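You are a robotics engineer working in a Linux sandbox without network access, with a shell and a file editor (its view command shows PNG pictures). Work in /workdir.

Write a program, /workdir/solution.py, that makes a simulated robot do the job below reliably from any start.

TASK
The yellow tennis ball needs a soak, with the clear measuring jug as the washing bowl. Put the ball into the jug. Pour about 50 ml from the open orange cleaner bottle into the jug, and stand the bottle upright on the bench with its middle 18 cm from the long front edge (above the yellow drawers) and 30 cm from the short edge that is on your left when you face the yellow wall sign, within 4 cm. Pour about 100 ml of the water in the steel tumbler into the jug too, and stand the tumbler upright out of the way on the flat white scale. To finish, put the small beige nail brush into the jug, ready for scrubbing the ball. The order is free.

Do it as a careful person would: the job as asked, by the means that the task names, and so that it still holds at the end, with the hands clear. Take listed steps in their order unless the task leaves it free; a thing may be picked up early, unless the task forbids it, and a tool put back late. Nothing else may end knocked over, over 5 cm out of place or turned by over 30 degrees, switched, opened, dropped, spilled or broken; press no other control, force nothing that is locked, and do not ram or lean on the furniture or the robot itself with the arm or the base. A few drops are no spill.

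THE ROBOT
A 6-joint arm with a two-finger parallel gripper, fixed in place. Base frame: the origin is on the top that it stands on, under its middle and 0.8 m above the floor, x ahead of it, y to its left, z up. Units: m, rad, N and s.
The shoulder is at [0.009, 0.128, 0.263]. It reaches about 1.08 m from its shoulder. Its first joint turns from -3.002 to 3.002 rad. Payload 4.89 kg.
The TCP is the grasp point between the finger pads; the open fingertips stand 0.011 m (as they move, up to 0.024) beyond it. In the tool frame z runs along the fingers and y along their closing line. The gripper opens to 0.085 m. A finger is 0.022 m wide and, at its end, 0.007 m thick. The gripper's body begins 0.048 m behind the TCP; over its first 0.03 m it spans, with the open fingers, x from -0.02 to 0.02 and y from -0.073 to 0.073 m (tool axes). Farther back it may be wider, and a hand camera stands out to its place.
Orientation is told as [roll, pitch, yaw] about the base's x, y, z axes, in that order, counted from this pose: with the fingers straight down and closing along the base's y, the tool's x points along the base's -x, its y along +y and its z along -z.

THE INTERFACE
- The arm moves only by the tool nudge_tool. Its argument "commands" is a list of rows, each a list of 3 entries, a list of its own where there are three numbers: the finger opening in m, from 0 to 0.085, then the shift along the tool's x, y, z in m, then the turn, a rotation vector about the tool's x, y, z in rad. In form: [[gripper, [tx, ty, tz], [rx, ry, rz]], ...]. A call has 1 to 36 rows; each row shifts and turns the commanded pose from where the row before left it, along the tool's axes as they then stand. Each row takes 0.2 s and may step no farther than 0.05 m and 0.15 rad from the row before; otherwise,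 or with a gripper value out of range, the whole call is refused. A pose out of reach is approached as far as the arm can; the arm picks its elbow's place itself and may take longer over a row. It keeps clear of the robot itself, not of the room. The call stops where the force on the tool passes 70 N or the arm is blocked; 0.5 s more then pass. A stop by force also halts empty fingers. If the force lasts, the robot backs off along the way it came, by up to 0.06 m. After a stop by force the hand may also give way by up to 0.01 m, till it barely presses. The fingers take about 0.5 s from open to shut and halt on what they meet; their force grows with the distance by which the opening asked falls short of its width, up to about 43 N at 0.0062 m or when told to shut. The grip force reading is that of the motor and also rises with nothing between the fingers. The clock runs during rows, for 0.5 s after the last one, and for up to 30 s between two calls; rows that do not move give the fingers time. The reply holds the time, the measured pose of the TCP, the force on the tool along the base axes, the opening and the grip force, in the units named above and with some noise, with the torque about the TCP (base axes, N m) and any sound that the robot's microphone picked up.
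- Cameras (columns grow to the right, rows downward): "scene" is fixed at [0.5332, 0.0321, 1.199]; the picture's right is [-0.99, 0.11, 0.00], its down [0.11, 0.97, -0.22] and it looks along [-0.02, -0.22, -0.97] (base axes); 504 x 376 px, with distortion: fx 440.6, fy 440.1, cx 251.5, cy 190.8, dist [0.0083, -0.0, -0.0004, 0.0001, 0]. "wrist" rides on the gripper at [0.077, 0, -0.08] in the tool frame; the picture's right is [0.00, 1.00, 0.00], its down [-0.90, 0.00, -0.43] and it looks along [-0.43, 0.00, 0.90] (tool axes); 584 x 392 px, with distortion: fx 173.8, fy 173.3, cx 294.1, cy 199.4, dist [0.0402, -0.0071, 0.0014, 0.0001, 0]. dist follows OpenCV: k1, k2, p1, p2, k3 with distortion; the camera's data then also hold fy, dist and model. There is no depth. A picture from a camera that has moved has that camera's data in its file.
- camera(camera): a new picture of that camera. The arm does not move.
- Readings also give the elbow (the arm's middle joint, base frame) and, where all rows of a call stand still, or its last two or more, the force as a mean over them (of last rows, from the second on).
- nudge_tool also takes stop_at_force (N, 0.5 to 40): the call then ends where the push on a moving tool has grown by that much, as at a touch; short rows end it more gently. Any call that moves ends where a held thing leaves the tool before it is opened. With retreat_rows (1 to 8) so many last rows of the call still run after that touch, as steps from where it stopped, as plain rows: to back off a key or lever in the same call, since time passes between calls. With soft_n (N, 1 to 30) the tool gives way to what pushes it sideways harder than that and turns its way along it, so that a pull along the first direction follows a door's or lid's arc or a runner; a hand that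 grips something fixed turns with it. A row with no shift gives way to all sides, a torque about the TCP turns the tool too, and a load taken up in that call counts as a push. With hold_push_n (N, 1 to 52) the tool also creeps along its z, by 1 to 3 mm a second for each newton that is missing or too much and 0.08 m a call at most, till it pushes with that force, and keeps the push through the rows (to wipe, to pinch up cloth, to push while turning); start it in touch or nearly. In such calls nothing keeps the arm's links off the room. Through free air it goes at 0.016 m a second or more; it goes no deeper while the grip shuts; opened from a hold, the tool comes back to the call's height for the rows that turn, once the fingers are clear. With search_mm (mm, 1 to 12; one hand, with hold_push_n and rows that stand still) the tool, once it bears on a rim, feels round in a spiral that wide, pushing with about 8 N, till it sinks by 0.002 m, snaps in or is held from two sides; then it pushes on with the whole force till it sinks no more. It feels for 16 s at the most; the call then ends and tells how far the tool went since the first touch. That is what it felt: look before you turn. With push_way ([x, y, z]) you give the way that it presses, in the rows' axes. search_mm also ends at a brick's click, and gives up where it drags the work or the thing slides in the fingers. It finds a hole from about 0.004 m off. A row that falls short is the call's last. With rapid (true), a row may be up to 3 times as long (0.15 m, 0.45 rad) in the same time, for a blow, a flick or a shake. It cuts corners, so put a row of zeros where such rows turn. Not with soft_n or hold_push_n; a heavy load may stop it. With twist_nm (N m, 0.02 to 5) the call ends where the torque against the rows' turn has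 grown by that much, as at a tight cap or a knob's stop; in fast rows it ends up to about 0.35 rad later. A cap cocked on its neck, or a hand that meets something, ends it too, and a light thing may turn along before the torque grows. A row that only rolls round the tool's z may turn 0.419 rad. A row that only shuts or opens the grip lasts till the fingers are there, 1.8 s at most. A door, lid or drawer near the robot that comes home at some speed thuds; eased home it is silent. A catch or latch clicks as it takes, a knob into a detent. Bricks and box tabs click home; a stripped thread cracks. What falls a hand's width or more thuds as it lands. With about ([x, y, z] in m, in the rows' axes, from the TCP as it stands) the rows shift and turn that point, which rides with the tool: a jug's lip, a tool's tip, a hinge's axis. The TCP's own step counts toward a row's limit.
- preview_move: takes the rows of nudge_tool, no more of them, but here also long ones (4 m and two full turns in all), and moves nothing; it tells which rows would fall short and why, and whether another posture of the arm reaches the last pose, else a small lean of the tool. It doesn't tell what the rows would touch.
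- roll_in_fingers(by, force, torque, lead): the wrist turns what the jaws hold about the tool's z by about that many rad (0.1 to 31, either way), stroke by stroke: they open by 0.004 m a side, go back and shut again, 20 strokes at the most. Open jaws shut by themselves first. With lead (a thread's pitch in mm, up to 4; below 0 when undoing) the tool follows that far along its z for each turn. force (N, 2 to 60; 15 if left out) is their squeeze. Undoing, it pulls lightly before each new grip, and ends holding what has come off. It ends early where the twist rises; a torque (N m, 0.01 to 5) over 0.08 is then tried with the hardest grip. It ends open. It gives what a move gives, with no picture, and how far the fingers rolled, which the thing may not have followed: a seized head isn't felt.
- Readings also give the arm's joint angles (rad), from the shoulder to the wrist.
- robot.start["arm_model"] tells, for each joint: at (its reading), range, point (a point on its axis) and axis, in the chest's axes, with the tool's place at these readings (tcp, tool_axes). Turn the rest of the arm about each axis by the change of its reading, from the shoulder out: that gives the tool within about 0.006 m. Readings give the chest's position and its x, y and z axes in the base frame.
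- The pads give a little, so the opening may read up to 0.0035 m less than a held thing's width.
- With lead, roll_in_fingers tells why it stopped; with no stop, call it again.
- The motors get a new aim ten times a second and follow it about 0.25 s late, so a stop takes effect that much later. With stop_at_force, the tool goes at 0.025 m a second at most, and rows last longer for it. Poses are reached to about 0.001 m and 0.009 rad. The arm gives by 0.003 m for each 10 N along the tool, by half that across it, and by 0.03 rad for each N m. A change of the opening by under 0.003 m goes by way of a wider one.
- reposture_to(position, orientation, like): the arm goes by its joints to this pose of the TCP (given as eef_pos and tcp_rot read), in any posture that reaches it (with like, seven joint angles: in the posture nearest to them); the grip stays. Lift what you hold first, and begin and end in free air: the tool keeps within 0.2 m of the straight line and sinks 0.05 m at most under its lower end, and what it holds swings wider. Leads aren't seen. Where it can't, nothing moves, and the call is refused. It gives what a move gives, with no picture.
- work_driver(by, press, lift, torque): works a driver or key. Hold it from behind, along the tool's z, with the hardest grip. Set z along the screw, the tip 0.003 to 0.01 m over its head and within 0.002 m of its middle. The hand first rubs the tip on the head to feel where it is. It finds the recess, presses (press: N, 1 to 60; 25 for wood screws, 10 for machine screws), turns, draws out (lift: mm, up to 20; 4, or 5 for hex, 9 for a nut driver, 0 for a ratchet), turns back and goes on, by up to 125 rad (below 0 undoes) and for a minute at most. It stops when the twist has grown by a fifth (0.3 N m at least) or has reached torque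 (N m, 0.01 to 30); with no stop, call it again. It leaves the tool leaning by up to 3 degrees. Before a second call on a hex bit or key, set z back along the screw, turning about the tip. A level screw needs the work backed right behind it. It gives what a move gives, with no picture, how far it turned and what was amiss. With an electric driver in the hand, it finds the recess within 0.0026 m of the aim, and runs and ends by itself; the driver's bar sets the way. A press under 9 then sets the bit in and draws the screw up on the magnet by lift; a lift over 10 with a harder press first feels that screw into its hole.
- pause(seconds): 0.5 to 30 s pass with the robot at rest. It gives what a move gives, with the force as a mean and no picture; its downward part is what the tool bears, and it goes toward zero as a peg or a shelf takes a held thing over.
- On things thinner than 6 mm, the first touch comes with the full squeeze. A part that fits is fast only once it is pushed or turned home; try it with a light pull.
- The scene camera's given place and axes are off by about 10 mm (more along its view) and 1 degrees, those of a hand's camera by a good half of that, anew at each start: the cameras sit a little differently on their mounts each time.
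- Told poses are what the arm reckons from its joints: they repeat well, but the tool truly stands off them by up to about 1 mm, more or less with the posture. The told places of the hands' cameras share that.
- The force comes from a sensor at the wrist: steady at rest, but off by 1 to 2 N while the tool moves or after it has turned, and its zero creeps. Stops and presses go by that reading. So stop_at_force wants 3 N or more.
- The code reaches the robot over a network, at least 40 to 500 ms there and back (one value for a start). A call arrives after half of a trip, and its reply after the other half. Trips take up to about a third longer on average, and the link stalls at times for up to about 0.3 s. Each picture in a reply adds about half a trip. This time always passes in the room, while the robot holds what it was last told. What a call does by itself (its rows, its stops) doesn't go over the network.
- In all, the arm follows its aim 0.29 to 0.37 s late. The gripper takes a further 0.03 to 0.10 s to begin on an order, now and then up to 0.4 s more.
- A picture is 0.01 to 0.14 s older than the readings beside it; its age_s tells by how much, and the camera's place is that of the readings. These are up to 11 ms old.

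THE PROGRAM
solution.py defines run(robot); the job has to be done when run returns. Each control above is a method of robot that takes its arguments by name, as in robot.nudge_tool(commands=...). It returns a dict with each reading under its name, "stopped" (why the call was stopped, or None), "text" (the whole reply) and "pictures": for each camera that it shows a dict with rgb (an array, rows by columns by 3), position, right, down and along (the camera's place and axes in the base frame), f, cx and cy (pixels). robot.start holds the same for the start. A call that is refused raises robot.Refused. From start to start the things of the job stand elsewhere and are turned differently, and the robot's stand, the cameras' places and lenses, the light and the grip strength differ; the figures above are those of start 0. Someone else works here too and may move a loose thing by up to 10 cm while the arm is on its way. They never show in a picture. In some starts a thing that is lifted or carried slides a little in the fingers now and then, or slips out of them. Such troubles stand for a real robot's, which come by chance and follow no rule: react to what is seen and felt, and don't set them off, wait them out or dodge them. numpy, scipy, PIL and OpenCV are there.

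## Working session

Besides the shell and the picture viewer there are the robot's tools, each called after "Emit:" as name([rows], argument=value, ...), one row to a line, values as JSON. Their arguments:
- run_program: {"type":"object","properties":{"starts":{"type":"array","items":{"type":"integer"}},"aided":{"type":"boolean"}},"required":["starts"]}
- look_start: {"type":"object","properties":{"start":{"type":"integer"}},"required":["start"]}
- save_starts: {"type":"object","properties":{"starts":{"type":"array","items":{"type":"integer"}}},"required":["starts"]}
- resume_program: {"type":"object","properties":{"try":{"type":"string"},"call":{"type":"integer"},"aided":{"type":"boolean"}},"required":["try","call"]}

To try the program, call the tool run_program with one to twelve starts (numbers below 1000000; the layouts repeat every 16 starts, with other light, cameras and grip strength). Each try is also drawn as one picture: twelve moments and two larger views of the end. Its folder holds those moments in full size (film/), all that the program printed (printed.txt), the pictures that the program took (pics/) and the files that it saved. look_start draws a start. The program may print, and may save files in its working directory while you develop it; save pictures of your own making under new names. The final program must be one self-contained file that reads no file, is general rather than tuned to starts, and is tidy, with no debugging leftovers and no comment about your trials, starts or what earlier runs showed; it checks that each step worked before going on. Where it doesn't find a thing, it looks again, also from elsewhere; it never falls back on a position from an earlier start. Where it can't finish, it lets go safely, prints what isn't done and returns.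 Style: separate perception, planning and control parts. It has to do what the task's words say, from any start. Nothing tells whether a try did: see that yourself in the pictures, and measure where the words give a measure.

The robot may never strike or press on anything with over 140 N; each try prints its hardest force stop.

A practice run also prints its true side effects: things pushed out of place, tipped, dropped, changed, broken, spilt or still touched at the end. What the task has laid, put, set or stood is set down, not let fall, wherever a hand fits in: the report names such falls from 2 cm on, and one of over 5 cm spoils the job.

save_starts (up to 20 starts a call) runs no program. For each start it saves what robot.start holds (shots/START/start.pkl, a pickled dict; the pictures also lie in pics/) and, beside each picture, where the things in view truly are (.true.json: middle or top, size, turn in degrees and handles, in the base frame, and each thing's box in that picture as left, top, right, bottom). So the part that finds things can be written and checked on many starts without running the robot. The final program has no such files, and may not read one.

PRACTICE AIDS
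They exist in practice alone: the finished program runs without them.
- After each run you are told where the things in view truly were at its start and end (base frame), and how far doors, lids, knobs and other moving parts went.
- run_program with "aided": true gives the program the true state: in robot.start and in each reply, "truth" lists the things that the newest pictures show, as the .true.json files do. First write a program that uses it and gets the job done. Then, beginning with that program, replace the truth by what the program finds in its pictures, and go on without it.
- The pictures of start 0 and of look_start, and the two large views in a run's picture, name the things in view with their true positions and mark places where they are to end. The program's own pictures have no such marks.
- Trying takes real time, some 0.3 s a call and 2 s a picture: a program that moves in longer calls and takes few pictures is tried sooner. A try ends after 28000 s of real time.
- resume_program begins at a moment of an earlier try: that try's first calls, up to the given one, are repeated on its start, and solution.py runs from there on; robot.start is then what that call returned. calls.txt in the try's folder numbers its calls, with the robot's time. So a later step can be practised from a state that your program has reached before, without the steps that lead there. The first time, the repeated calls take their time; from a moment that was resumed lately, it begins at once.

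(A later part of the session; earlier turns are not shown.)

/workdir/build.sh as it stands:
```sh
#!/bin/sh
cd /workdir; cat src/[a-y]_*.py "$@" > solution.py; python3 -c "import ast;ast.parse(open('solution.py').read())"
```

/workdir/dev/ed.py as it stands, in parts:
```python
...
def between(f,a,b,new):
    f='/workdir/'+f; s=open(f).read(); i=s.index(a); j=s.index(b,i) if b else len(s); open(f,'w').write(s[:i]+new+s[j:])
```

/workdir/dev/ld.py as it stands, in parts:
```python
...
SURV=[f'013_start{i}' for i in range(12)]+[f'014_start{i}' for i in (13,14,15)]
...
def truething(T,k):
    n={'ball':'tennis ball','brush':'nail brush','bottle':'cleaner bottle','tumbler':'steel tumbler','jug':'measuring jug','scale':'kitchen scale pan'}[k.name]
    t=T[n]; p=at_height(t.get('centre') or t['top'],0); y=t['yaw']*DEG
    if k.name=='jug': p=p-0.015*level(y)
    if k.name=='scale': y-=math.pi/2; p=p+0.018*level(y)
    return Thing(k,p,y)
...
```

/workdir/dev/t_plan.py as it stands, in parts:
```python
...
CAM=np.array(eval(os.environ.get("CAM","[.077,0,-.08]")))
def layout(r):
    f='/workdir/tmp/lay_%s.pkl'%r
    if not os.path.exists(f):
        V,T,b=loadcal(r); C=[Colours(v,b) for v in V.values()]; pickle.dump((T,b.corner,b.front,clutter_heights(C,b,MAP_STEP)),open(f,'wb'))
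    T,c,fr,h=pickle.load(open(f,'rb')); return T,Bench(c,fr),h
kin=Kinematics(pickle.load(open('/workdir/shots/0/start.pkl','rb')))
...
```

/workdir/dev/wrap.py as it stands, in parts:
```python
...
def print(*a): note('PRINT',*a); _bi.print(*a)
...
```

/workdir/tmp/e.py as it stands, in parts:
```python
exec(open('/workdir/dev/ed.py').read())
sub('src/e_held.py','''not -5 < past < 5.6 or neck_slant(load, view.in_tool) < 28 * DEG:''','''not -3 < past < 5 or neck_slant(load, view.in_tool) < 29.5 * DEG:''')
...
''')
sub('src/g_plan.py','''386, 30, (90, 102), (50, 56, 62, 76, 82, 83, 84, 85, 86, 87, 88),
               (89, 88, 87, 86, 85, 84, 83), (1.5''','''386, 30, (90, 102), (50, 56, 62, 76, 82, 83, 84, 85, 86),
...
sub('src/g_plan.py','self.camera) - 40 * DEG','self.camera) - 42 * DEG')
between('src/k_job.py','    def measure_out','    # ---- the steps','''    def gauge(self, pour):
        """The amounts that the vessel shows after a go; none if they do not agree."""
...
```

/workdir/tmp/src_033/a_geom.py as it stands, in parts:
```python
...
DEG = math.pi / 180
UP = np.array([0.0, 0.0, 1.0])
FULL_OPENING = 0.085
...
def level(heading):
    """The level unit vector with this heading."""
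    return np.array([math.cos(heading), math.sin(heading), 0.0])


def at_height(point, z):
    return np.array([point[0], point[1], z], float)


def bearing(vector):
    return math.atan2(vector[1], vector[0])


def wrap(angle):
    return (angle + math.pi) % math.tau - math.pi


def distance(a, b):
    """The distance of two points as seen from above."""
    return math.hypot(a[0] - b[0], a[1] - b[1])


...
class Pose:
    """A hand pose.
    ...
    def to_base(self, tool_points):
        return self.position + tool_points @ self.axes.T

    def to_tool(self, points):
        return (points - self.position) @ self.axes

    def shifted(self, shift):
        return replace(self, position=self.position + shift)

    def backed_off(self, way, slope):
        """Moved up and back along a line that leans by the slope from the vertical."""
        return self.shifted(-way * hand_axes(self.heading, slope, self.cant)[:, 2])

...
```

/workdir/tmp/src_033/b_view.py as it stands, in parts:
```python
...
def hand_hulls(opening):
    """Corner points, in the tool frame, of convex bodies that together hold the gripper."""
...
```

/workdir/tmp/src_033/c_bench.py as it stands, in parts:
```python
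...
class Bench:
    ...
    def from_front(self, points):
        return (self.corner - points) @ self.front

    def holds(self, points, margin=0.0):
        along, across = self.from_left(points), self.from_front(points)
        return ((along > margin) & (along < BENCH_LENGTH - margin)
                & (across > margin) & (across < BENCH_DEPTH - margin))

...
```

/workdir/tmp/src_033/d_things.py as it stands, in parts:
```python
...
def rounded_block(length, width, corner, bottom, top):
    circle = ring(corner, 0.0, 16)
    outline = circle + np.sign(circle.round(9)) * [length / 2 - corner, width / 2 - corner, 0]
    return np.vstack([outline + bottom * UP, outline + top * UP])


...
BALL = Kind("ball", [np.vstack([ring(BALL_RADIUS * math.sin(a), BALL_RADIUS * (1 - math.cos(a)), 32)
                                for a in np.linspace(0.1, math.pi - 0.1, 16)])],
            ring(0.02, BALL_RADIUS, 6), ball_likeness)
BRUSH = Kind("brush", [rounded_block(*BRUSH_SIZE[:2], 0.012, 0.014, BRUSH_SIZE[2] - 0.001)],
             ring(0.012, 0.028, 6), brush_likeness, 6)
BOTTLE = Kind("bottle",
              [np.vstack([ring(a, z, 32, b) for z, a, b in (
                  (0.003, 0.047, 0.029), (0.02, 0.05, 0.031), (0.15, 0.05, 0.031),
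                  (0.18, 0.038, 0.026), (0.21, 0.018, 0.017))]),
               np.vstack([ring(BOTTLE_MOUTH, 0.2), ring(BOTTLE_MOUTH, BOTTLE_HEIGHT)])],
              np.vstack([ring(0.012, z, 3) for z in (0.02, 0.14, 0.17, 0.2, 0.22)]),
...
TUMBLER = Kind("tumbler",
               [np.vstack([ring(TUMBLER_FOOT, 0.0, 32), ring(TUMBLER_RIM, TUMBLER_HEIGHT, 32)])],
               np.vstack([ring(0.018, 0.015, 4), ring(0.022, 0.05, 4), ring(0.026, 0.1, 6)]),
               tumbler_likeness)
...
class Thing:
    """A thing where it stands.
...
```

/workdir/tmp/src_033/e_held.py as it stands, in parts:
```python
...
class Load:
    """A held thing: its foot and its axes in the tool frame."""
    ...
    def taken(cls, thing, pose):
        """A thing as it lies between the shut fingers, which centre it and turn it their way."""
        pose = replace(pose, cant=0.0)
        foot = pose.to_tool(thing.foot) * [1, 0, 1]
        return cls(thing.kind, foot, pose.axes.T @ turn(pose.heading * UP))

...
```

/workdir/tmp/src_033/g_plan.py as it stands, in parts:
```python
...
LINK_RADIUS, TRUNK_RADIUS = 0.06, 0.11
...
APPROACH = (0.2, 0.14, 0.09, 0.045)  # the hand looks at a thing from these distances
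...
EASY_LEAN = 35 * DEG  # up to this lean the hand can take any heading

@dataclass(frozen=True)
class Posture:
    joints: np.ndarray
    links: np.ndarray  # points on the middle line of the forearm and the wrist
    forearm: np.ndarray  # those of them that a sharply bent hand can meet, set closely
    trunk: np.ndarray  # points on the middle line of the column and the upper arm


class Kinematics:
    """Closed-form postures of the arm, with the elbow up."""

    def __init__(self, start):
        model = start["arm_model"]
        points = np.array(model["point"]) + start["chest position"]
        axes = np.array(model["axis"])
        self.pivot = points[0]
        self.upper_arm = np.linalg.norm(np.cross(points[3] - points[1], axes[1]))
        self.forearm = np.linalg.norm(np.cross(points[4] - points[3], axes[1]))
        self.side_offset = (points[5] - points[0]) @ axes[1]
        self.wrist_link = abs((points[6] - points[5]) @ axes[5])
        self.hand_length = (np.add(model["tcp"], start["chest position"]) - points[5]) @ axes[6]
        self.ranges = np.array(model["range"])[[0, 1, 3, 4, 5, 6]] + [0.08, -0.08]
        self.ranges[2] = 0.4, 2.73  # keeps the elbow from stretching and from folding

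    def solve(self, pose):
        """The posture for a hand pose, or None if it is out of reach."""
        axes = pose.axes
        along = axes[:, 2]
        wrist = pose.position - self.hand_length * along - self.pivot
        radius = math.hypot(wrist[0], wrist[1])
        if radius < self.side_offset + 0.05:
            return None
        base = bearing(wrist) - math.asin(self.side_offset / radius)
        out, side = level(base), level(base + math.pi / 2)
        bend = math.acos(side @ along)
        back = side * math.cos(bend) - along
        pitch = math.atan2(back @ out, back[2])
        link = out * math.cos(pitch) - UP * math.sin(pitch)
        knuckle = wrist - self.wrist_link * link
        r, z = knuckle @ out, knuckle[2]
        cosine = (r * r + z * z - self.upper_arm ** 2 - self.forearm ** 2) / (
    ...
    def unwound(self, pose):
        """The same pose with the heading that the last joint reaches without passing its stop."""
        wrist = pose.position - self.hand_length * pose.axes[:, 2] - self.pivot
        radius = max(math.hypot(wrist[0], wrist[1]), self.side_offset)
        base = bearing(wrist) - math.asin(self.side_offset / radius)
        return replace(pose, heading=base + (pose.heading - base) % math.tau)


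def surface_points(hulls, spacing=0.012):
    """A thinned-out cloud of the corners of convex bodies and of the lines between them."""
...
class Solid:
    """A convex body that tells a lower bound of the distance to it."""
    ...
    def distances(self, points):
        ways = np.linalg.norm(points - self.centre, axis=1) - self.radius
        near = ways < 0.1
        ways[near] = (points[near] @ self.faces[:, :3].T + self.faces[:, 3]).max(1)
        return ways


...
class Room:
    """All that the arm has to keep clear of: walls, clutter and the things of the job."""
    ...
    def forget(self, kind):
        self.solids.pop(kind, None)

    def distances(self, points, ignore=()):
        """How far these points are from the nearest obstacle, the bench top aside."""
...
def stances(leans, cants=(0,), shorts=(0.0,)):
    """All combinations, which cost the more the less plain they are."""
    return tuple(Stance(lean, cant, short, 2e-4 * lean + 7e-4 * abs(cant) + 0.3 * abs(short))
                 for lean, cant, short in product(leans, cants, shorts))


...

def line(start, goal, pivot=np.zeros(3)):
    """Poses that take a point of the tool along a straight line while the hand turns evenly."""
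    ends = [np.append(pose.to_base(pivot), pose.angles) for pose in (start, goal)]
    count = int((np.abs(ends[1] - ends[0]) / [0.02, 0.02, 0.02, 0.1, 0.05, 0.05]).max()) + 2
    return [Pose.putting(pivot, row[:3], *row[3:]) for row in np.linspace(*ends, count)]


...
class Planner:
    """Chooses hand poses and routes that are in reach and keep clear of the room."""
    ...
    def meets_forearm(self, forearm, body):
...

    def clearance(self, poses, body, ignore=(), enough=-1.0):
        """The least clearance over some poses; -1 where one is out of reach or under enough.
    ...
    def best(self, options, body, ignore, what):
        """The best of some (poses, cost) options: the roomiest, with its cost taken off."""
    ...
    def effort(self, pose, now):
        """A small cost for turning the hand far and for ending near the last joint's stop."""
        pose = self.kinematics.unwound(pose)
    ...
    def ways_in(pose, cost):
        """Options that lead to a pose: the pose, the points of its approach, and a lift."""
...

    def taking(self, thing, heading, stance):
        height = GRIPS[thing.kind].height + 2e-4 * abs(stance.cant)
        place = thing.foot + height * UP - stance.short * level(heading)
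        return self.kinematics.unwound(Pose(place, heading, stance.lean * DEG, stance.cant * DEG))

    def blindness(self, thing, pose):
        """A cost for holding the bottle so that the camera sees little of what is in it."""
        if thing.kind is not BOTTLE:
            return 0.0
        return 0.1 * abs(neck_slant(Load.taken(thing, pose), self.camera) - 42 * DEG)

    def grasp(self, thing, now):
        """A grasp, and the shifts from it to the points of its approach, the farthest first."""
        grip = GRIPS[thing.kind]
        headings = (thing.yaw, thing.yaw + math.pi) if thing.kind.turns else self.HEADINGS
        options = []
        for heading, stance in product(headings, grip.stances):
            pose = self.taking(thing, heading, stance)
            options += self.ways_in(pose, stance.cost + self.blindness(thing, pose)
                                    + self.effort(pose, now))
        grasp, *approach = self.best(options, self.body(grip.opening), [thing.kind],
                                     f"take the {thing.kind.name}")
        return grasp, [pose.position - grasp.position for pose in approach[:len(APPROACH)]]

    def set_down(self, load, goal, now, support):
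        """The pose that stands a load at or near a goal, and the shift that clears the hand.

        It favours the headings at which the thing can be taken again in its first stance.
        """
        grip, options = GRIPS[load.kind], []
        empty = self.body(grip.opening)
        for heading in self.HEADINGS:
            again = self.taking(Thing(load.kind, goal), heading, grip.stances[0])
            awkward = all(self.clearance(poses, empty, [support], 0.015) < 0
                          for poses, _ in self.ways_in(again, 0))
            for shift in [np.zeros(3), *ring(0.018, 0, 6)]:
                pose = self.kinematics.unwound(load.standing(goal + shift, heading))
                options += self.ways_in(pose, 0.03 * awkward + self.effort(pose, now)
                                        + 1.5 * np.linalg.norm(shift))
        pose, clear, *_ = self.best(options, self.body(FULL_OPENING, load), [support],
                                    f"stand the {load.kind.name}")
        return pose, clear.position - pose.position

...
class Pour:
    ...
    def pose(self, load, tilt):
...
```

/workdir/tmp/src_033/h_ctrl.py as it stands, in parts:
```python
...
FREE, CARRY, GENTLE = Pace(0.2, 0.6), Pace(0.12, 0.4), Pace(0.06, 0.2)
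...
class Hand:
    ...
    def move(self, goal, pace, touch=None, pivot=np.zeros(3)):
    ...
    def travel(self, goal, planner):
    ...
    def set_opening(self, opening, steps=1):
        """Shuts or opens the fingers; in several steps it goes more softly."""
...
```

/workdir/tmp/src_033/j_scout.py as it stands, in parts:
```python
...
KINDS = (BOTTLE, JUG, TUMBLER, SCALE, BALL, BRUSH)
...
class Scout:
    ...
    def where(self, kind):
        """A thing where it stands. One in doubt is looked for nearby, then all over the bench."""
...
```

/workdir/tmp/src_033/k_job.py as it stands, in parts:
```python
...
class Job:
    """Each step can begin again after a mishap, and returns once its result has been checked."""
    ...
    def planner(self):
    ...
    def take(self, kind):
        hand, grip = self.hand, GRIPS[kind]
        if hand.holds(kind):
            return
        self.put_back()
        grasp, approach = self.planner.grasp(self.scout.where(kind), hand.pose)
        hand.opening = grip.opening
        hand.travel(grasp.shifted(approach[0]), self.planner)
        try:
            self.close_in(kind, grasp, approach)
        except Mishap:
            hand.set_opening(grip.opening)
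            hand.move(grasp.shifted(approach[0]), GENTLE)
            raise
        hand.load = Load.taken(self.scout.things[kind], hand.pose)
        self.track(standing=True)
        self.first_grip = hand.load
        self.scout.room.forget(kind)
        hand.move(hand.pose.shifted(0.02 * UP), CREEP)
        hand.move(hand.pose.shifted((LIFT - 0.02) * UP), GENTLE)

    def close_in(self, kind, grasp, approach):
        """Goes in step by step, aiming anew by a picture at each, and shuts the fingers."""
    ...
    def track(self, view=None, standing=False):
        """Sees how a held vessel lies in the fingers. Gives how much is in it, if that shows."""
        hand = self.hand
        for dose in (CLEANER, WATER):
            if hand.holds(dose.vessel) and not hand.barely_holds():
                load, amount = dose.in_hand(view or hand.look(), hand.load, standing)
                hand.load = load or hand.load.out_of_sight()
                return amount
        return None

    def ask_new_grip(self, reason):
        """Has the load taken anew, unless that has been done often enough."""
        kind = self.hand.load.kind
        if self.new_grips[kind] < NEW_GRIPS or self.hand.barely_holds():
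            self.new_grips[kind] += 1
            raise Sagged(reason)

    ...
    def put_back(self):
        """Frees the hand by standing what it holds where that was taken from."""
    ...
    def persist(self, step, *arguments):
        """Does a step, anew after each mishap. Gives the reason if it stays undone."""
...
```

```bash
cd /workdir && cat > dev/t_br5.py <<'EOF'
exec(open('/workdir/dev/t_plan.py').read().split("if __name__")[0])
print(kin.pivot,kin.side_offset,kin.hand_length,kin.wrist_link,kin.upper_arm,kin.forearm)
for r in SURV:
    T,b,h=layout(r); t=truething(T,BRUSH); print(r,t.foot[:2].round(3),round(t.yaw/DEG),'r=%.3f'%distance(t.foot,kin.pivot),'rel',round(wrap(2*(t.yaw-bearing(t.foot-kin.pivot)))/2/DEG),'front %.2f'%b.from_front(t.foot), 'pivot front %.2f'%b.from_front(kin.pivot))
T,b,h=layout(SURV[4]); th={k:truething(T,k) for k in KINDS}; room=Room(b,h,th.values())
for k in (BOTTLE,TUMBLER,BALL): room.forget(k)
P=Planner(kin,room,CAM)
body=P.body(.07)
def why(pose):
    po=kin.solve(pose)
    if po is None: return 'IK'
    pts=pose.to_base(body)
    tr=spatial.distance.cdist(pts,po.trunk).min()-TRUNK_RADIUS
    if tr<0: return 'tr'
    if P.meets_forearm(pose.to_tool(po.forearm),body): return 'FA'
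    return '%2.0f'%min(99,1e3*P.clearance([pose],body,[BRUSH]))
foot=np.array([.2,.077,0])
for lean in (-30,-15,0,15,30,45,58):
    print('lean',lean)
    for z in (0.032,.1,.2):
        print('   z',z,' '.join('%3s'%why(kin.unwound(Pose(foot+z*UP,hd*DEG,lean*DEG))) for hd in range(0,360,10)))
print('         ',' '.join('%3d'%hd for hd in range(0,360,10)))
EOF
python3 dev/t_br5.py; cat src/b_view.py | sed -n 1,60p
```

```text
[0.06   0.     0.2633] 0.13400336000000002 0.2420315300000001 0.09997502999999999 0.4249991057134197 0.39195193467821027
013_start0 [ 0.505 -0.083] 105 r=0.453 rel -64 front 0.22 pivot front 0.14
013_start1 [0.313 0.445] 79 r=0.512 rel 19 front 0.04 pivot front 0.18
013_start2 [ 0.422 -0.098] 20 r=0.375 rel 35 front 0.23 pivot front 0.14
013_start3 [ 0.477 -0.103] 6 r=0.430 rel 20 front 0.24 pivot front 0.14
013_start4 [0.269 0.066] -52 r=0.219 rel -70 front 0.07 pivot front 0.14
013_start5 [0.276 0.051] 47 r=0.222 rel 34 front 0.09 pivot front 0.14
013_start6 [0.433 0.113] -153 r=0.390 rel 10 front 0.02 pivot front 0.14
013_start7 [ 0.474 -0.046] 125 r=0.417 rel -49 front 0.18 pivot front 0.14
013_start8 [0.256 0.049] -88 r=0.202 rel 78 front 0.09 pivot front 0.14
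013_start9 [ 0.506 -0.028] -143 r=0.447 rel 41 front 0.16 pivot front 0.14
013_start10 [ 0.457 -0.098] -86 r=0.409 rel -72 front 0.24 pivot front 0.14
013_start11 [0.601 0.063] 174 r=0.545 rel -13 front 0.07 pivot front 0.14
014_start13 [0.43  0.078] 47 r=0.378 rel 35 front 0.06 pivot front 0.14
014_start14 [0.473 0.036] -135 r=0.415 rel 40 front 0.10 pivot front 0.14
014_start15 [ 0.243 -0.023] -114 r=0.184 rel 73 front 0.16 pivot front 0.14
lean -30
   z 0.032  IK  IK  IK  IK  IK  IK  IK  IK  IK  IK  IK  IK  IK  IK  IK  IK  IK  IK  IK  IK  IK  IK  IK  IK  IK  IK  IK  IK  IK  IK  IK  IK  IK  IK  IK  IK
   z 0.1  14  19  21  20  16   8  IK  IK  IK  IK  IK  IK  IK  IK  IK  IK  IK  IK  IK  IK  IK  IK  IK  IK  IK  IK  IK  IK  IK  IK  IK  IK  IK  IK  IK  IK
   z 0.2  tr  17  20  20  20  21  22  24  IK  IK  IK  IK  IK  IK  IK  IK  IK  IK  IK  IK  IK  IK  IK  IK  IK  IK  IK  IK  IK  IK  IK  IK  IK  IK  IK  IK
lean -15
   z 0.032  IK  IK  IK  IK  IK  IK  IK  IK  IK  IK  IK  IK  IK  IK  IK  IK  IK  IK  IK  IK  IK  IK  IK  IK  IK  IK  IK  IK  IK  IK  IK  IK  IK  IK  IK  IK
   z 0.1  IK  IK  IK  IK  IK  IK  IK  IK  IK  IK  IK  IK  IK  IK  IK  IK  IK  IK  IK  IK  IK  IK  IK  IK  IK  IK  IK  IK  IK  IK  IK  IK  IK  IK  IK  IK
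   z 0.2  IK  IK  IK  IK  IK  IK  IK  IK  IK  IK  IK  IK  IK  IK  IK  IK  IK  IK  IK  IK  IK  IK  IK  IK  IK  IK  IK  IK  IK  IK  IK  IK  IK  IK  IK  IK
lean 0
   z 0.032  IK  IK  IK  IK  IK  IK  IK  IK  IK  IK  IK  IK  IK  IK  IK  IK  IK  IK  IK  IK  IK  IK  IK  IK  IK  IK  IK  IK  IK  IK  IK  IK  IK  IK  IK  IK
   z 0.1  IK  IK  IK  IK  IK  IK  IK  IK  IK  IK  IK  IK  IK  IK  IK  IK  IK  IK  IK  IK  IK  IK  IK  IK  IK  IK  IK  IK  IK  IK  IK  IK  IK  IK  IK  IK
   z 0.2  IK  IK  IK  IK  IK  IK  IK  IK  IK  IK  IK  IK  IK  IK  IK  IK  IK  IK  IK  IK  IK  IK  IK  IK  IK  IK  IK  IK  IK  IK  IK  IK  IK  IK  IK  IK
lean 15
   z 0.032  IK  IK  IK  IK  IK  IK  IK  IK  IK  IK  IK  IK  IK  IK  IK  IK  IK  IK  IK  IK  IK  IK  IK  IK  IK  IK  IK  IK  IK  IK  IK  IK  IK  IK  IK  IK
   z 0.1  IK  IK  IK  IK  IK  IK  IK  IK  IK  IK  IK  IK  IK  IK  IK  IK  IK  IK  IK  IK  IK  IK  IK  IK  IK  IK  IK  IK  IK  IK  IK  IK  IK  IK  IK  IK
   z 0.2  IK  IK  IK  IK  IK  IK  IK  IK  IK  IK  IK  IK  IK  IK  IK  IK  IK  IK  IK  IK  IK  IK  IK  IK  IK  IK  IK  IK  IK  IK  IK  IK  IK  IK  IK  IK
lean 30
   z 0.032  IK  IK  IK  IK  IK  IK  IK  IK  IK  IK  IK  IK  IK  IK  IK  IK  IK  IK  IK  IK  IK  IK  IK  IK  IK  IK  IK  IK  IK  IK  IK  IK  IK  IK  IK  IK
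   z 0.1  IK  IK  IK  IK  IK  IK  IK  IK  IK  IK  IK  IK  IK  IK  IK  IK  IK  tr  tr  tr  tr  tr  tr  tr  IK  IK  IK  IK  IK  IK  IK  IK  IK  IK  IK  IK
   z 0.2  IK  IK  IK  IK  IK  IK  IK  IK  IK  IK  IK  IK  IK  tr  tr  tr  tr  tr  tr  tr  tr  tr  tr  tr  tr  tr  IK  IK  IK  IK  IK  IK  IK  IK  IK  IK
lean 45
   z 0.032  IK  IK  IK  IK  IK  IK  IK  IK  IK  IK  IK  IK  IK  IK  IK  19  21  25  31  38  37  31  27  24  17  11   6  IK  IK  IK  IK  IK  IK  IK  IK  IK
   z 0.1  IK  IK  IK  IK  IK  IK  IK  IK  IK  IK  IK  IK  IK  IK  tr  tr  tr  tr  tr  23  33  31  27  24  20  15   8   3  IK  IK  IK  IK  IK  IK  IK  IK
   z 0.2  IK  IK  IK  IK  IK  IK  IK  IK  IK  IK  IK  tr  tr  tr  tr  tr  tr  tr  17  26  34  38  39  36  29  24  21  19  IK  IK  IK  IK  IK  IK  IK  IK
lean 58
   z 0.032  IK  IK  IK  IK  IK  IK  IK  IK  IK  IK  IK  IK  tr  tr  17  18  20  20  20  20  20  20  20  20  20  13   7   1  tr  IK  IK  IK  IK  IK  IK  IK
   z 0.1  IK  IK  IK  IK  IK  IK  IK  IK  IK  IK  IK  IK  tr  tr  tr  tr  20  24  30  37  36  31  27  24  20  16   9   3  tr  IK  IK  IK  IK  IK  IK  IK
   z 0.2  IK  IK  IK  IK  IK  IK  IK  IK  IK  tr  tr  tr  tr  tr  tr  tr  tr  15  21  28  35  43  43  36  30  25  21  19  tr  tr  tr  IK  IK  IK  IK  IK
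            0  10  20  30  40  50  60  70  80  90 100 110 120 130 140 150 160 170 180 190 200 210 220 230 240 250 260 270 280 290 300 310 320 330 340 350


# ======================================================================================
# Perception: pictures
# ======================================================================================

def hand_hulls(opening):
    """Corner points, in the tool frame, of convex bodies that together hold the gripper."""
    def slab(half_x, outline):
        return np.array([[x, y, z] for x in (-half_x, half_x) for y, z in outline])

    pad = opening / 2
    tip = 0.025 - 0.014 * (opening / FULL_OPENING) ** 3
    finger = slab(0.011, [(pad, tip), (pad + 0.008, tip), (pad + 0.015, tip - 0.04),
                          (pad, tip - 0.04)])
    outer_link = slab(0.014, [(pad + 0.002, tip - 0.04), (pad + 0.032, tip - 0.046),
                              (0.069, -0.078), (0.069, -0.094), (0.02, -0.094)])
    inner_link = slab(0.02, [(pad + 0.001, tip - 0.041), (pad + 0.014, tip - 0.041),
                             (0.02, -0.08), (0.006, -0.074)])
    palm = np.vstack([slab(0.02, [(-0.025, -0.051), (0.025, -0.051)]),
                      ring(0.039, -0.066, 12), ring(0.039, -0.14, 12)])
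    sides = [finger, outer_link, inner_link]
    return sides + [hull * [1, -1, 1] for hull in sides] + [palm]


def told_place(picture):
    """The position and the axes of a picture's camera, as the robot tells them."""
    left, _, right = np.linalg.svd(np.column_stack(
        [picture["right"], picture["down"], picture["along"]]))
    return np.array(picture["position"], float), left @ right


class Camera:
    """The hand's camera. Its true place on the mount is found from the pictures."""

    def __init__(self, picture, hand_position, hand_axes_):
        position, axes = told_place(picture)
        self.hand_offset = (hand_position - position) @ axes  # the hand, in the camera's frame
        self.hand_turn = axes.T @ hand_axes_
        self.mount_error = np.zeros(6)  # a shift and a turn along the camera's own axes
        self.bench_colour = np.full(3, 128, np.float32)


class View:
    """One picture of the hand's camera, with the hand pose that goes with it."""

    def __init__(self, picture, camera, opening):
        self.camera = camera
        self.rgb = np.asarray(picture["rgb"], np.float32)
        self.told_position, self.told_axes = told_place(picture)
        self.hand_position = self.told_position + self.told_axes @ camera.hand_offset
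        self.hand_axes = self.told_axes @ camera.hand_turn
        self.focal = np.array([picture["f"], picture.get("fy", picture["f"])])
        self.centre = np.array([picture["cx"], picture["cy"]])
        self.distortion = np.array(picture.get("dist", np.zeros(5)), float)
        self.opening = opening
        self.update()

    def update(self):
        """Takes over the present estimate of the mount."""
```

```bash
cd /workdir && ls tmp/*.txt; for f in tmp/mc*.txt; do echo $f; grep -c . $f; grep -c FAIL $f; done 2>/dev/null; time python3 dev/t_mc.py 0 4; cat dev/t_mc3.py; cat dev/t_br3.py
```

```text
tmp/b1.txt
tmp/mc.txt
tmp/p1.txt
tmp/p2.txt
tmp/plan.txt
tmp/mc.txt
240
6
0 t0 moved brush to [ 0.46 -0.02] | set bottle -31 | set tumbler -28
1 t1 moved jug to [0.63 0.59] | set bottle -30 | set tumbler -28
2 t2 moved brush to [ 0.41 -0.06] | set bottle -31 | set tumbler -28
3 t3 moved brush to [ 0.43 -0.1 ] | set bottle -30 | set tumbler -28
exec(open('/workdir/dev/t_plan.py').read().split("if __name__")[0])
LAY={}
def case(seed):
    global P,now
    rng=np.random.default_rng(seed); r=SURV[seed%len(SURV)]
    if r not in LAY:
        T,b,h=layout(r); th={k:truething(T,k) for k in KINDS}; LAY[r]=th,b,Room(b,h,th.values())
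    th,b,room=LAY[r]; mk=BOTTLE
    for _ in range(200):
        t=replace(th[mk],foot=th[mk].foot+rng.uniform(.04,.1)*level(rng.uniform(0,7)),yaw=th[mk].yaw+rng.uniform(-.5,.5))
        pts=surface_points(t.hulls())
        if room.distances(pts,[mk]).min()>.02 and b.from_front(pts).min()>.01: break
    P=Planner(kin,room,CAM); now=Pose(np.array([.3,0,.45]),math.pi,0.4); s=''; t0=time.time()
    try:
        for n in range(3):
            room.note(t); g,ap=P.grasp(t,now); c=P.clearance([g]+[g.shifted(x) for x in ap],P.body(.085),[BOTTLE]); s+=' | h%.0f l%.0f c%.0f'%(g.heading/DEG,g.lean/DEG,c*1e3)
            if g.lean>57*DEG: break
            L=Load.taken(t,g); room.forget(BOTTLE); now=g.shifted(.17*UP); d,cl=P.set_down(L,t.foot,now,None); go(d.shifted(.17*UP),P.body(.06,L)); now=d.shifted(cl); t=Thing(BOTTLE,d.to_base(L.foot),d.heading)
    except Failure as e: s+=' FAIL %s'%e
    if n or 'FAIL' in s or c<.004: print(seed,r[-2:],s,'%.1fs'%(time.time()-t0),flush=True)
for seed in range(int(sys.argv[1]),int(sys.argv[2])): case(seed)
exec(open('/workdir/dev/t_plan.py').read().split("if __name__")[0])
T,b,h=layout(SURV[14]); th={k:truething(T,k) for k in KINDS}; room=Room(b,h,th.values())
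for k in (BOTTLE,TUMBLER,BALL): room.forget(k)
P=Planner(kin,room,CAM); kin.ranges[2]=0.4,2.86
body=P.body(.056)
def why(pose):
    po=kin.solve(pose)
    if po is None: return 'IK'
    pts=pose.to_base(body)
    tr=spatial.distance.cdist(pts,po.trunk).min()-TRUNK_RADIUS
    fa=P.meets_forearm(pose.to_tool(po.forearm),body)
    return 'tr%.0f %s rm%.0f ln%.0f el%.2f sh%.2f'%(tr*1e3,'FA' if fa else '',room.distances(pts,[BRUSH]).min()*1e3,(room.distances(po.links).min()-LINK_RADIUS)*1e3,po.joints[2],po.joints[1])
foot=np.array([.232,-.028,0]); yaw=-95*DEG
for hd,s in ((yaw,-1),(yaw+math.pi,1)):
  for lean in (0,15,30,45):
    for cant in (24,30,36):
        p=kin.unwound(Pose(foot+.037*UP,hd,lean*DEG,s*cant*DEG))
        print(round(hd/DEG),lean,cant,[why(q) for q in (p,p.backed_off(.14,lean*DEG/3),p.shifted(.17*UP))])
real	0m15.110s
user	0m15.580s
sys	0m0.664s
```

```bash
cd /workdir && grep FAIL tmp/mc.txt; cat > dev/t_br6.py <<'EOF'
exec(open('/workdir/dev/t_plan.py').read().split("if __name__")[0])
T,b,h=layout(SURV[4]); th={k:truething(T,k) for k in KINDS}
room=Room(b,h*0,[]); P=Planner(kin,room,CAM)
now=Pose(np.array([.3,0,.45]),math.pi,0.4)
body=P.body(.085)
def feas(foot,hd):
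    t=Thing(BRUSH,foot,hd); opts=[]
    for st in stances((30,45,58),(0,24,-24,12,-12),(0.,)):
        opts+=P.ways_in(P.taking(t,hd,st),st.cost)
    for poses,c in opts:
        if P.clearance(poses,body,[BRUSH],0.0)>=0: return True
    return False
for be in (-30,0,30):
  for r in (.12,.14,.16,.18,.2,.22):
    foot=at_height(kin.pivot+r*level(be*DEG),0)
    print(be,r,''.join('#' if feas(foot,(be+180+a)*DEG) else '.' for a in range(-120,121,10)),flush=True)
print('       ',''.join('|' if a%90==0 else ' ' for a in range(-120,121,10)))
EOF
time python3 dev/t_br6.py
```

```text
48 t3 moved bottle to [ 0.66 -0.13] | FAIL there is no room to take the bottle (bottle)
79 t4 moved bottle to [ 0.64 -0.06] | FAIL there is no room to take the bottle (bottle)
112 t7 moved bottle to [ 0.65 -0.14] | FAIL there is no room to take the bottle (bottle)
124 t4 moved brush to [0.19 0.07] | set bottle -31 | set tumbler -28 | FAIL there is no room to take the brush (brush)
134 15 moved brush to [ 0.19 -0.07] | set bottle -31 | set tumbler -28 | FAIL there is no room to take the brush (brush)
157 t7 moved bottle to [ 0.64 -0.08] | FAIL there is no room to take the bottle (bottle)
-30 0.12 ............#............
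-30 0.14 .........#######.........
-30 0.16 .......##############....
-30 0.18 ......#################..
-30 0.2 ....###################..
-30 0.22 ...####################..
0 0.12 ............#............
0 0.14 .........#######.........
0 0.16 .......##############....
0 0.18 ......#################..
0 0.2 ....###################..
0 0.22 ...####################..
30 0.12 ............#............
30 0.14 .........#######.........
30 0.16 .......#############.....
30 0.18 ......################...
30 0.2 ....###################..
30 0.22 ...####################..
           |        |        |   
real	0m12.640s
user	0m12.485s
sys	0m0.242s
```

```bash
cd /workdir && (python3 dev/t_mc3.py 0 225 > tmp/m3a.txt & python3 dev/t_mc3.py 225 450 > tmp/m3b.txt; wait); cat tmp/m3a.txt tmp/m3b.txt; grep -h "Trying\|Not done" runs/03[0-4]*/printed.txt | sort | uniq -c | sort -rn; ls -d runs/03[0-4]* | wc -l
```

```text
15 t0  | h261 l58 c2 0.1s
20 t5  | h276 l52 c45 | h210 l61 c33 1.1s
33 t3  FAIL there is no room to take the bottle 0.1s
42 13  | h291 l52 c45 | h220 l61 c38 0.8s
52 t7  | h168 l52 c9 | h90 l61 c32 1.2s
54 t9  | h114 l58 c2 0.1s
60 t0  | h276 l52 c14 | h120 l61 c16 0.7s
78 t3  | h2 l52 c15 | h80 l61 c27 0.9s
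82 t7  FAIL there is no room to take the bottle 0.0s
88 14  | h253 l52 c37 | h240 l61 c37 0.8s
90 t0  | h65 l58 c-2 0.1s
95 t5  | h102 l61 c0 0.1s
103 14  | h252 l52 c35 | h250 l58 c33 0.9s
105 t0  | h103 l61 c1 0.1s
119 15  | h77 l61 c-0 0.1s
120 t0  | h69 l58 c-8 0.1s
128 t8  | h111 l61 c0 0.1s
133 14  | h257 l52 c42 | h240 l61 c33 0.9s
134 15  | h250 l52 c33 | h320 l61 c31 1.0s
138 t3  | h15 l58 c3 0.1s
143 t8  | h106 l61 c1 0.1s
150 t0  | h106 l58 c2 0.1s
153 t3  | h5 l52 c12 | h100 l61 c28 1.1s
165 t0  | h104 l58 c0 0.1s
184 t4  | h2 l52 c9 | h90 l61 c26 1.0s
195 t0  | h258 l58 c2 0.1s
202 t7  | h-13 l52 c27 | h110 l61 c32 0.8s
209 15  | h69 l58 c-4 0.1s
213 t3  | h-15 l52 c11 | h90 l61 c28 0.8s
214 t4  | h1 l52 c9 | h100 l61 c24 0.8s
224 15  | h63 l58 c1 0.1s
240 t0  | h287 l52 c41 | h300 l58 c40 1.1s
245 t5  | h276 l52 c45 | h210 l61 c29 0.8s
247 t7  FAIL there is no room to take the bottle 0.0s
250 10  | h109 l61 c3 0.1s
252 13  | h273 l52 c48 | h220 l61 c33 0.9s
255 t0  | h284 l52 c40 | h270 l61 c44 0.8s
262 t7  FAIL there is no room to take the bottle 0.0s
265 10  | h108 l58 c2 0.1s
270 t0  | h269 l58 c2 0.1s
303 t3  | h-10 l58 c-1 0.1s
314 15  | h222 l58 c2 0.1s
330 t0  | h253 l52 c6 | h320 l58 c22 0.7s
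335 t5  | h283 l52 c41 | h210 l61 c32 0.8s
337 t7  FAIL there is no room to take the bottle 0.0s
343 14  | h257 l52 c36 | h240 l61 c39 0.7s
373 14  | h101 l61 c-0 0.1s
390 t0  | h272 l52 c3 | h320 l58 c19 0.7s
402 13  | h94 l61 c3 0.1s
404 15  | h78 l58 c1 0.1s
405 t0  | h279 l52 c8 | h320 l58 c22 0.9s
417 13  | h288 l52 c43 | h310 l58 c40 0.6s
424 t4  | h2 l52 c9 | h90 l61 c27 1.2s
435 t0  | h269 l58 c2 0.1s
     10 Trying again, since the bottle has slid in the fingers.
      6 Trying again, since the cleaner does not show in the bottle.
      6 Trying again, since the bottle does not show where it was.
      4 Trying again, since the jug does not show where it was.
      3 Trying again, since the brush does not show where it was.
      2 Trying again, since the cleaner cannot be gauged.
      2 Trying again, since the brush slipped out of the fingers.
      1 Trying again, since the fingers missed the ball.
      1 Trying again, since the bottle hangs by its end.
      1 Trying again, since the arm fell short.
      1 Not done: put the brush in, since there is no room to take the brush.
      1 Not done: pour the cleaner, since too much cleaner ran out.
40
```

```bash
cd /workdir && cp -r src tmp/src_034 && python3 - <<'EOF'
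exec(open('dev/ed.py').read())
g='src/g_plan.py'
between(g,'@dataclass(frozen=True)\nclass Stance:','def line(start',
'''@dataclass(frozen=True)
class Stance:
    """One way for the hand to stand to a thing that it takes. Angles are in degrees here."""
    lean: float
    cant: float = 0.0
    short: float = 0.0  # how far the grasp point stays short of the thing's axis
    skew: float = 0.0  # how far the shutting fingers have to turn the thing
    cost: float = 0.0


def stances(leans, cants=(0,), shorts=(0.0,), skews=(0,)):
    """All combinations, which cost the more the less plain they are."""
    return tuple(Stance(lean, cant, short, skew,
                        2e-4 * lean + 7e-4 * (abs(cant) + abs(skew)) + 0.3 * abs(short))
                 for lean, cant, short, skew in product(leans, cants, shorts, skews))


@dataclass(frozen=True)
class Grip:
    """How a kind of thing is taken."""
    height: float  # of the grasp point
    opening: float  # on the way in and out
    squeeze: float  # the opening that is asked while it is held
    widths: tuple  # the opening that is read while it is held
    stances: tuple
    last_resorts: tuple = ()  # stances for fully open fingers, where the others have no room


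# A vessel is not poured with less lean than in its first stance, since it would swing in the grip.
GRIPS = {
    BOTTLE: Grip(0.148, FULL_OPENING, 0.0, (0.052, 0.067),
                 (Stance(58, short=0.003), Stance(61, short=0.002),
                  Stance(52, short=0.01, cost=0.05))),
    TUMBLER: Grip(0.077, FULL_OPENING, 0.0, (0.056, 0.074), (Stance(35),)),
    BALL: Grip(0.035, FULL_OPENING, 0.05, (0.0505, 0.067), stances((0, 15, 30, 45))),
    BRUSH: Grip(0.032, 0.056, 0.0, (0.028, 0.046),
                stances((0, 15, 30, 45, 58), (0, 12, -12, 24, -24), (0.0, 0.02, -0.02)),
                stances((0, 30, 45, 58), (0, 12, -12), (0.0, 0.02), (16, -16, 32, -32))),
}


''')
between(g,'    def taking(self','    def blindness',
'''    def taking(self, thing, heading, stance):
        height = GRIPS[thing.kind].height + 2e-4 * abs(stance.cant)
        place = thing.foot + height * UP - stance.short * level(heading)
        return self.kinematics.unwound(
            Pose(place, heading + stance.skew * DEG, stance.lean * DEG, stance.cant * DEG))

''')
between(g,'    def grasp(self','    def set_down',
'''    def grasp(self, thing, now):
        """A grasp, the shifts from it to the points of its approach, and the opening for it."""
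        grip = GRIPS[thing.kind]
        with suppress(NoRoom):
            return self.grasp_among(grip.stances, grip.opening, thing, now)
        return self.grasp_among(grip.last_resorts, FULL_OPENING, thing, now)

    def grasp_among(self, choice, opening, thing, now):
        headings = (thing.yaw, thing.yaw + math.pi) if thing.kind.turns else self.HEADINGS
        options = []
        for heading, stance in product(headings, choice):
            pose = self.taking(thing, heading, stance)
            options += self.ways_in(pose, stance.cost + self.blindness(thing, pose)
                                    + self.effort(pose, now))
        grasp, *way = self.best(options, self.body(opening), [thing.kind],
                                f"take the {thing.kind.name}")
        return grasp, [pose.position - grasp.position for pose in way[:len(APPROACH)]], opening

''')
k='src/k_job.py'
between(k,'        hand, grip = self.hand, GRIPS[kind]\n        if hand.holds(kind):','        hand.load = Load.taken',
'''        hand = self.hand
        if hand.holds(kind):
            return
        self.put_back()
        grasp, approach, opening = self.planner.grasp(self.scout.where(kind), hand.pose)
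        hand.opening = opening
        hand.travel(grasp.shifted(approach[0]), self.planner)
        try:
            self.close_in(kind, grasp, approach)
        except Mishap:
            hand.set_opening(opening)
            hand.move(grasp.shifted(approach[0]), GENTLE)
            raise
''')
EOF
sed -i 's/g,ap=P.grasp/g,ap,op=P.grasp/' dev/t_mc.py dev/t_mc3.py dev/t_plan.py
cat > dev/t_br7.py <<'EOF'
exec(open('/workdir/dev/t_plan.py').read().split("if __name__")[0])
# finger-to-brush gaps and bench gaps of the last resorts
T,b,h=layout(SURV[4]); room=Room(b,h*0,[]); P=Planner(kin,room,CAM)
t=Thing(BRUSH,np.array([.4,0,0]),0.)
S=Solid(t.to_base(rounded_block(.095,.036,.012,0,.034)))
body=surface_points(hand_hulls(.085),.003)
for st in GRIPS[BRUSH].last_resorts:
    if st.skew>0:
        p=P.taking(t,0.,st); out=[]
        for sl in {min(p.lean,EASY_LEAN),p.lean/3}:
            out.append(min(S.distances(p.backed_off(w,sl).to_base(body)).min() for w in np.arange(0,.05,.004)))
        print(st.lean,st.cant,st.short,st.skew,'gap %.1f bench %.1f'%(min(out)*1e3,p.to_base(body)[:,2].min()*1e3))
now=Pose(np.array([.3,0,.45]),math.pi,0.4)
for be in (0,):
  for r in (.12,.13,.14,.15,.16,.18,.2):
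    foot=at_height(kin.pivot+r*level(be*DEG),0); s=''
    for a in range(-90,90,10):
        try: g,ap,op=P.grasp(Thing(BRUSH,foot,(be+a)*DEG),now); s+='#' if op<.06 else 's'
        except NoRoom: s+='.'
    print(be,r,s,flush=True)
EOF
python3 dev/t_br7.py; tail -5 runs/034_start100/calls.txt
```

```text
0 0 0.0 16 gap 20.3 bench 21.0
0 0 0.0 32 gap 12.9 bench 21.0
0 0 0.02 16 gap 19.9 bench 21.0
0 0 0.02 32 gap 12.5 bench 21.0
0 12 0.0 16 gap 17.2 bench 13.1
0 12 0.0 32 gap 10.2 bench 13.1
0 12 0.02 16 gap 16.8 bench 13.1
0 12 0.02 32 gap 9.7 bench 13.1
0 -12 0.0 16 gap 17.2 bench 13.1
0 -12 0.0 32 gap 10.1 bench 13.1
0 -12 0.02 16 gap 17.3 bench 13.1
0 -12 0.02 32 gap 11.5 bench 13.1
30 0 0.0 16 gap 15.9 bench 17.0
30 0 0.0 32 gap 8.9 bench 17.0
30 0 0.02 16 gap 18.9 bench 17.0
30 0 0.02 32 gap 10.4 bench 17.0
30 12 0.0 16 gap 16.4 bench 9.2
30 12 0.0 32 gap 9.4 bench 9.2
30 12 0.02 16 gap 17.2 bench 9.2
30 12 0.02 32 gap 8.9 bench 9.2
30 -12 0.0 16 gap 15.1 bench 9.2
30 -12 0.0 32 gap 9.3 bench 9.2
30 -12 0.02 16 gap 16.9 bench 9.2
30 -12 0.02 32 gap 10.0 bench 9.2
45 0 0.0 16 gap 10.9 bench 16.4
45 0 0.0 32 gap 6.7 bench 16.4
45 0 0.02 16 gap 18.7 bench 16.4
45 0 0.02 32 gap 10.2 bench 16.4
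45 12 0.0 16 gap 15.8 bench 8.7
45 12 0.0 32 gap 9.8 bench 8.7
45 12 0.02 16 gap 17.2 bench 8.7
45 12 0.02 32 gap 9.4 bench 8.7
45 -12 0.0 16 gap 11.0 bench 8.7
45 -12 0.0 32 gap 7.3 bench 8.7
45 -12 0.02 16 gap 16.8 bench 8.7
45 -12 0.02 32 gap 9.4 bench 8.7
58 0 0.0 16 gap 8.1 bench 16.8
58 0 0.0 32 gap 6.7 bench 16.8
58 0 0.02 16 gap 18.8 bench 16.8
58 0 0.02 32 gap 10.4 bench 16.8
58 12 0.0 16 gap 9.8 bench 9.1
58 12 0.0 32 gap 8.8 bench 9.1
58 12 0.02 16 gap 17.4 bench 9.1
58 12 0.02 32 gap 10.2 bench 9.1
58 -12 0.0 16 gap 8.1 bench 9.1
58 -12 0.0 32 gap 6.2 bench 9.1
58 -12 0.02 16 gap 16.8 bench 9.1
58 -12 0.02 32 gap 10.6 bench 9.1
0 0.12 ....ssss####sss...
0 0.13 ...sss#######sss..
0 0.14 ..ss############s.
0 0.15 sss###############
0 0.16 #ss###############
0 0.18 ##################
0 0.2 ##################
323 661.3 s nudge_tool
324 661.5 s camera
325 661.9 s camera
326 667.6 s nudge_tool
327 667.8 s camera
```

```bash
cd /workdir && cat > dev/x9.py <<'EOF'


def run(robot):
    job = Job(robot)
    print(job.persist(job.scout.survey))
    print(job.persist(job.put_in_jug, BRUSH))
EOF
./build.sh dev/x9.py dev/wrap.py && echo built
```

```text
built
```

Emit:
resume_program(try="034_start100", call=327)

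```text
start 100: the program ran to its end; ended at 777 s after 48 calls; force stops 0; side effects: none; picture: runs/035_start100/film.png
truly, at the start (base frame, m): tennis ball middle [0.591, 0.075, 0.033], turned 47.0 degrees; measuring jug middle [0.77, -0.035, 0.073], turned 90.0 degrees; cleaner bottle middle [0.593, -0.068, 0.124], turned 17.0 degrees; cleaning bench top top [0.58, -0.24, 0.0], turned 90.0 degrees; steel tumbler middle [0.476, -0.078, 0.053], turned 102.0 degrees; kitchen scale pan top [0.4, -0.518, 0.018], turned -180.0 degrees; nail brush middle [0.269, 0.066, 0.017], turned -52.0 degrees
truly, at the end (base frame, m): tennis ball middle [0.771, -0.05, 0.037], turned 47.0 degrees; measuring jug middle [0.77, -0.035, 0.073], turned 90.0 degrees; cleaner bottle middle [0.972, -0.044, 0.124], turned -122.0 degrees; cleaning bench top top [0.58, -0.24, 0.0], turned 90.0 degrees; steel tumbler middle [0.399, -0.513, 0.071], turned 112.0 degrees; nail brush middle [0.795, -0.058, 0.113], turned -18.0 degrees; drawn wet wipe middle [0.743, -0.226, 0.013], its own corners [[0.76, -0.233, 0.0], [0.733, -0.197, 0.001], [0.758, -0.276, 0.002], [0.797, -0.239, 0.0]], 19% lying open; sponge middle [0.75, -0.38, 0.016]; short five kilo dumbbell middle [0.52, -0.26, 0.073], turned -180.0 degrees
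truly, parts that move: kitchen scale tare button slides from 0 (shut) to 2 (open) mm: -0 at the start, -0 to -0 on the way, -0 at the end; bench wipes pack lid turns from 0 (shut) to 150 (open) degrees: -0 at the start, -0 to -0 on the way, -0 at the end; middle bench drawer slides from 0 (shut) to 360 (open) mm: 0 at the start, 0 to 0 on the way, 0 at the end; left bench drawer slides from 0 (shut) to 360 (open) mm: 0 at the start, 0 to 0 on the way, 0 at the end; right bench drawer slides from 0 (shut) to 360 (open) mm: 0 at the start, 0 to 0 on the way, 0 at the end; dial turns from 0 (shut) to 355 (open) degrees: 0 at the start, 0 to 0 on the way, 0 at the end; spray bottle trigger turns from 0 (shut) to 20 (open) degrees: -0 at the start, -0 to -0 on the way, -0 at the end
None
None
```

```bash
cd /workdir && ls runs | tail -3 && tail -32 runs/035_start100/notes.txt && ls runs/035_start100/pics | tail -12
```

```text
034_start110
034_start111
035_start100
712.4 c23 #11 found bottle [969.5 -43.5] 60.3 0.533 11
712.4 c23 #11 found jug [768.1 -50.2] 90 0.622 11
712.4 c23 #11 found tumbler [ 709.1 -549.5] 0 0.181 11
712.4 c23 #11 found scale [ 397.8 -469. ] 270 0.302 11
712.4 c23 #11 found ball [767.6 -48.4] 0 0.453 11
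712.4 c23 #11 found brush [197.1  77.1] 129 0.648 11
712.4 c23 #11 PRINT None
712.4 c23 #11 grasp brush [160.8  58.   12. ] [ 12.5 -15.6  34.4]
728.0 c25 #12 watch brush [2.8 0.7] -0.113 0.67
728.0 c25 #12 watch brush [-2.1 -0.1] -2.27 0.677
730.9 c27 #13 watch brush [ 1.9 -0.1] 0.0612 0.655
730.9 c27 #13 watch brush [-2.4  0.7] -2.07 0.657
733.8 c29 #14 watch brush [0.8 0.3] -0.103 0.665
733.8 c29 #14 watch brush [-2.2  0.3] -1.3 0.667
737.1 c31 #15 watch brush [0.9 0. ] -0.0691 0.609
737.1 c31 #15 watch brush [-1.1 -0.9] -0.208 0.601
742.8 c33 #15 width 0.038 25.7
742.8 c33 #15 track lean 58.0 tilt 11.8 [-17.    0.   34.4] None 
759.6 c38 #16 watch jug [0.3 1.5] 0 0.59
759.6 c38 #16 watch jug [-0.1 -0.4] 0 0.654
763.6 c40 #17 watch jug [0.9 0.4] 0 0.645
763.6 c40 #17 watch jug [0.9 0.2] 0 0.633
767.2 c41 #17 touch stopped in row 8: the force on the tool changed by as much as was aske [768.7 -49.2 142.7] [-0.7  0.  -0.8]
777.1 c48 #19 watch jug [0.9 0.1] 0 0.394
777.1 c48 #19 watch jug [-0.9  1.1] 0 0.391
777.1 c48 #19 area brush_likeness 23
777.1 c48 #19 PRINT None
777.1 c48 #19 cpu 12.5
402_wrist.json
402_wrist.png
404_wrist.json
404_wrist.png
411_wrist.json
411_wrist.png
413_wrist.json
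413_wrist.png
420_wrist.json
420_wrist.png
422_wrist.json
422_wrist.png
```

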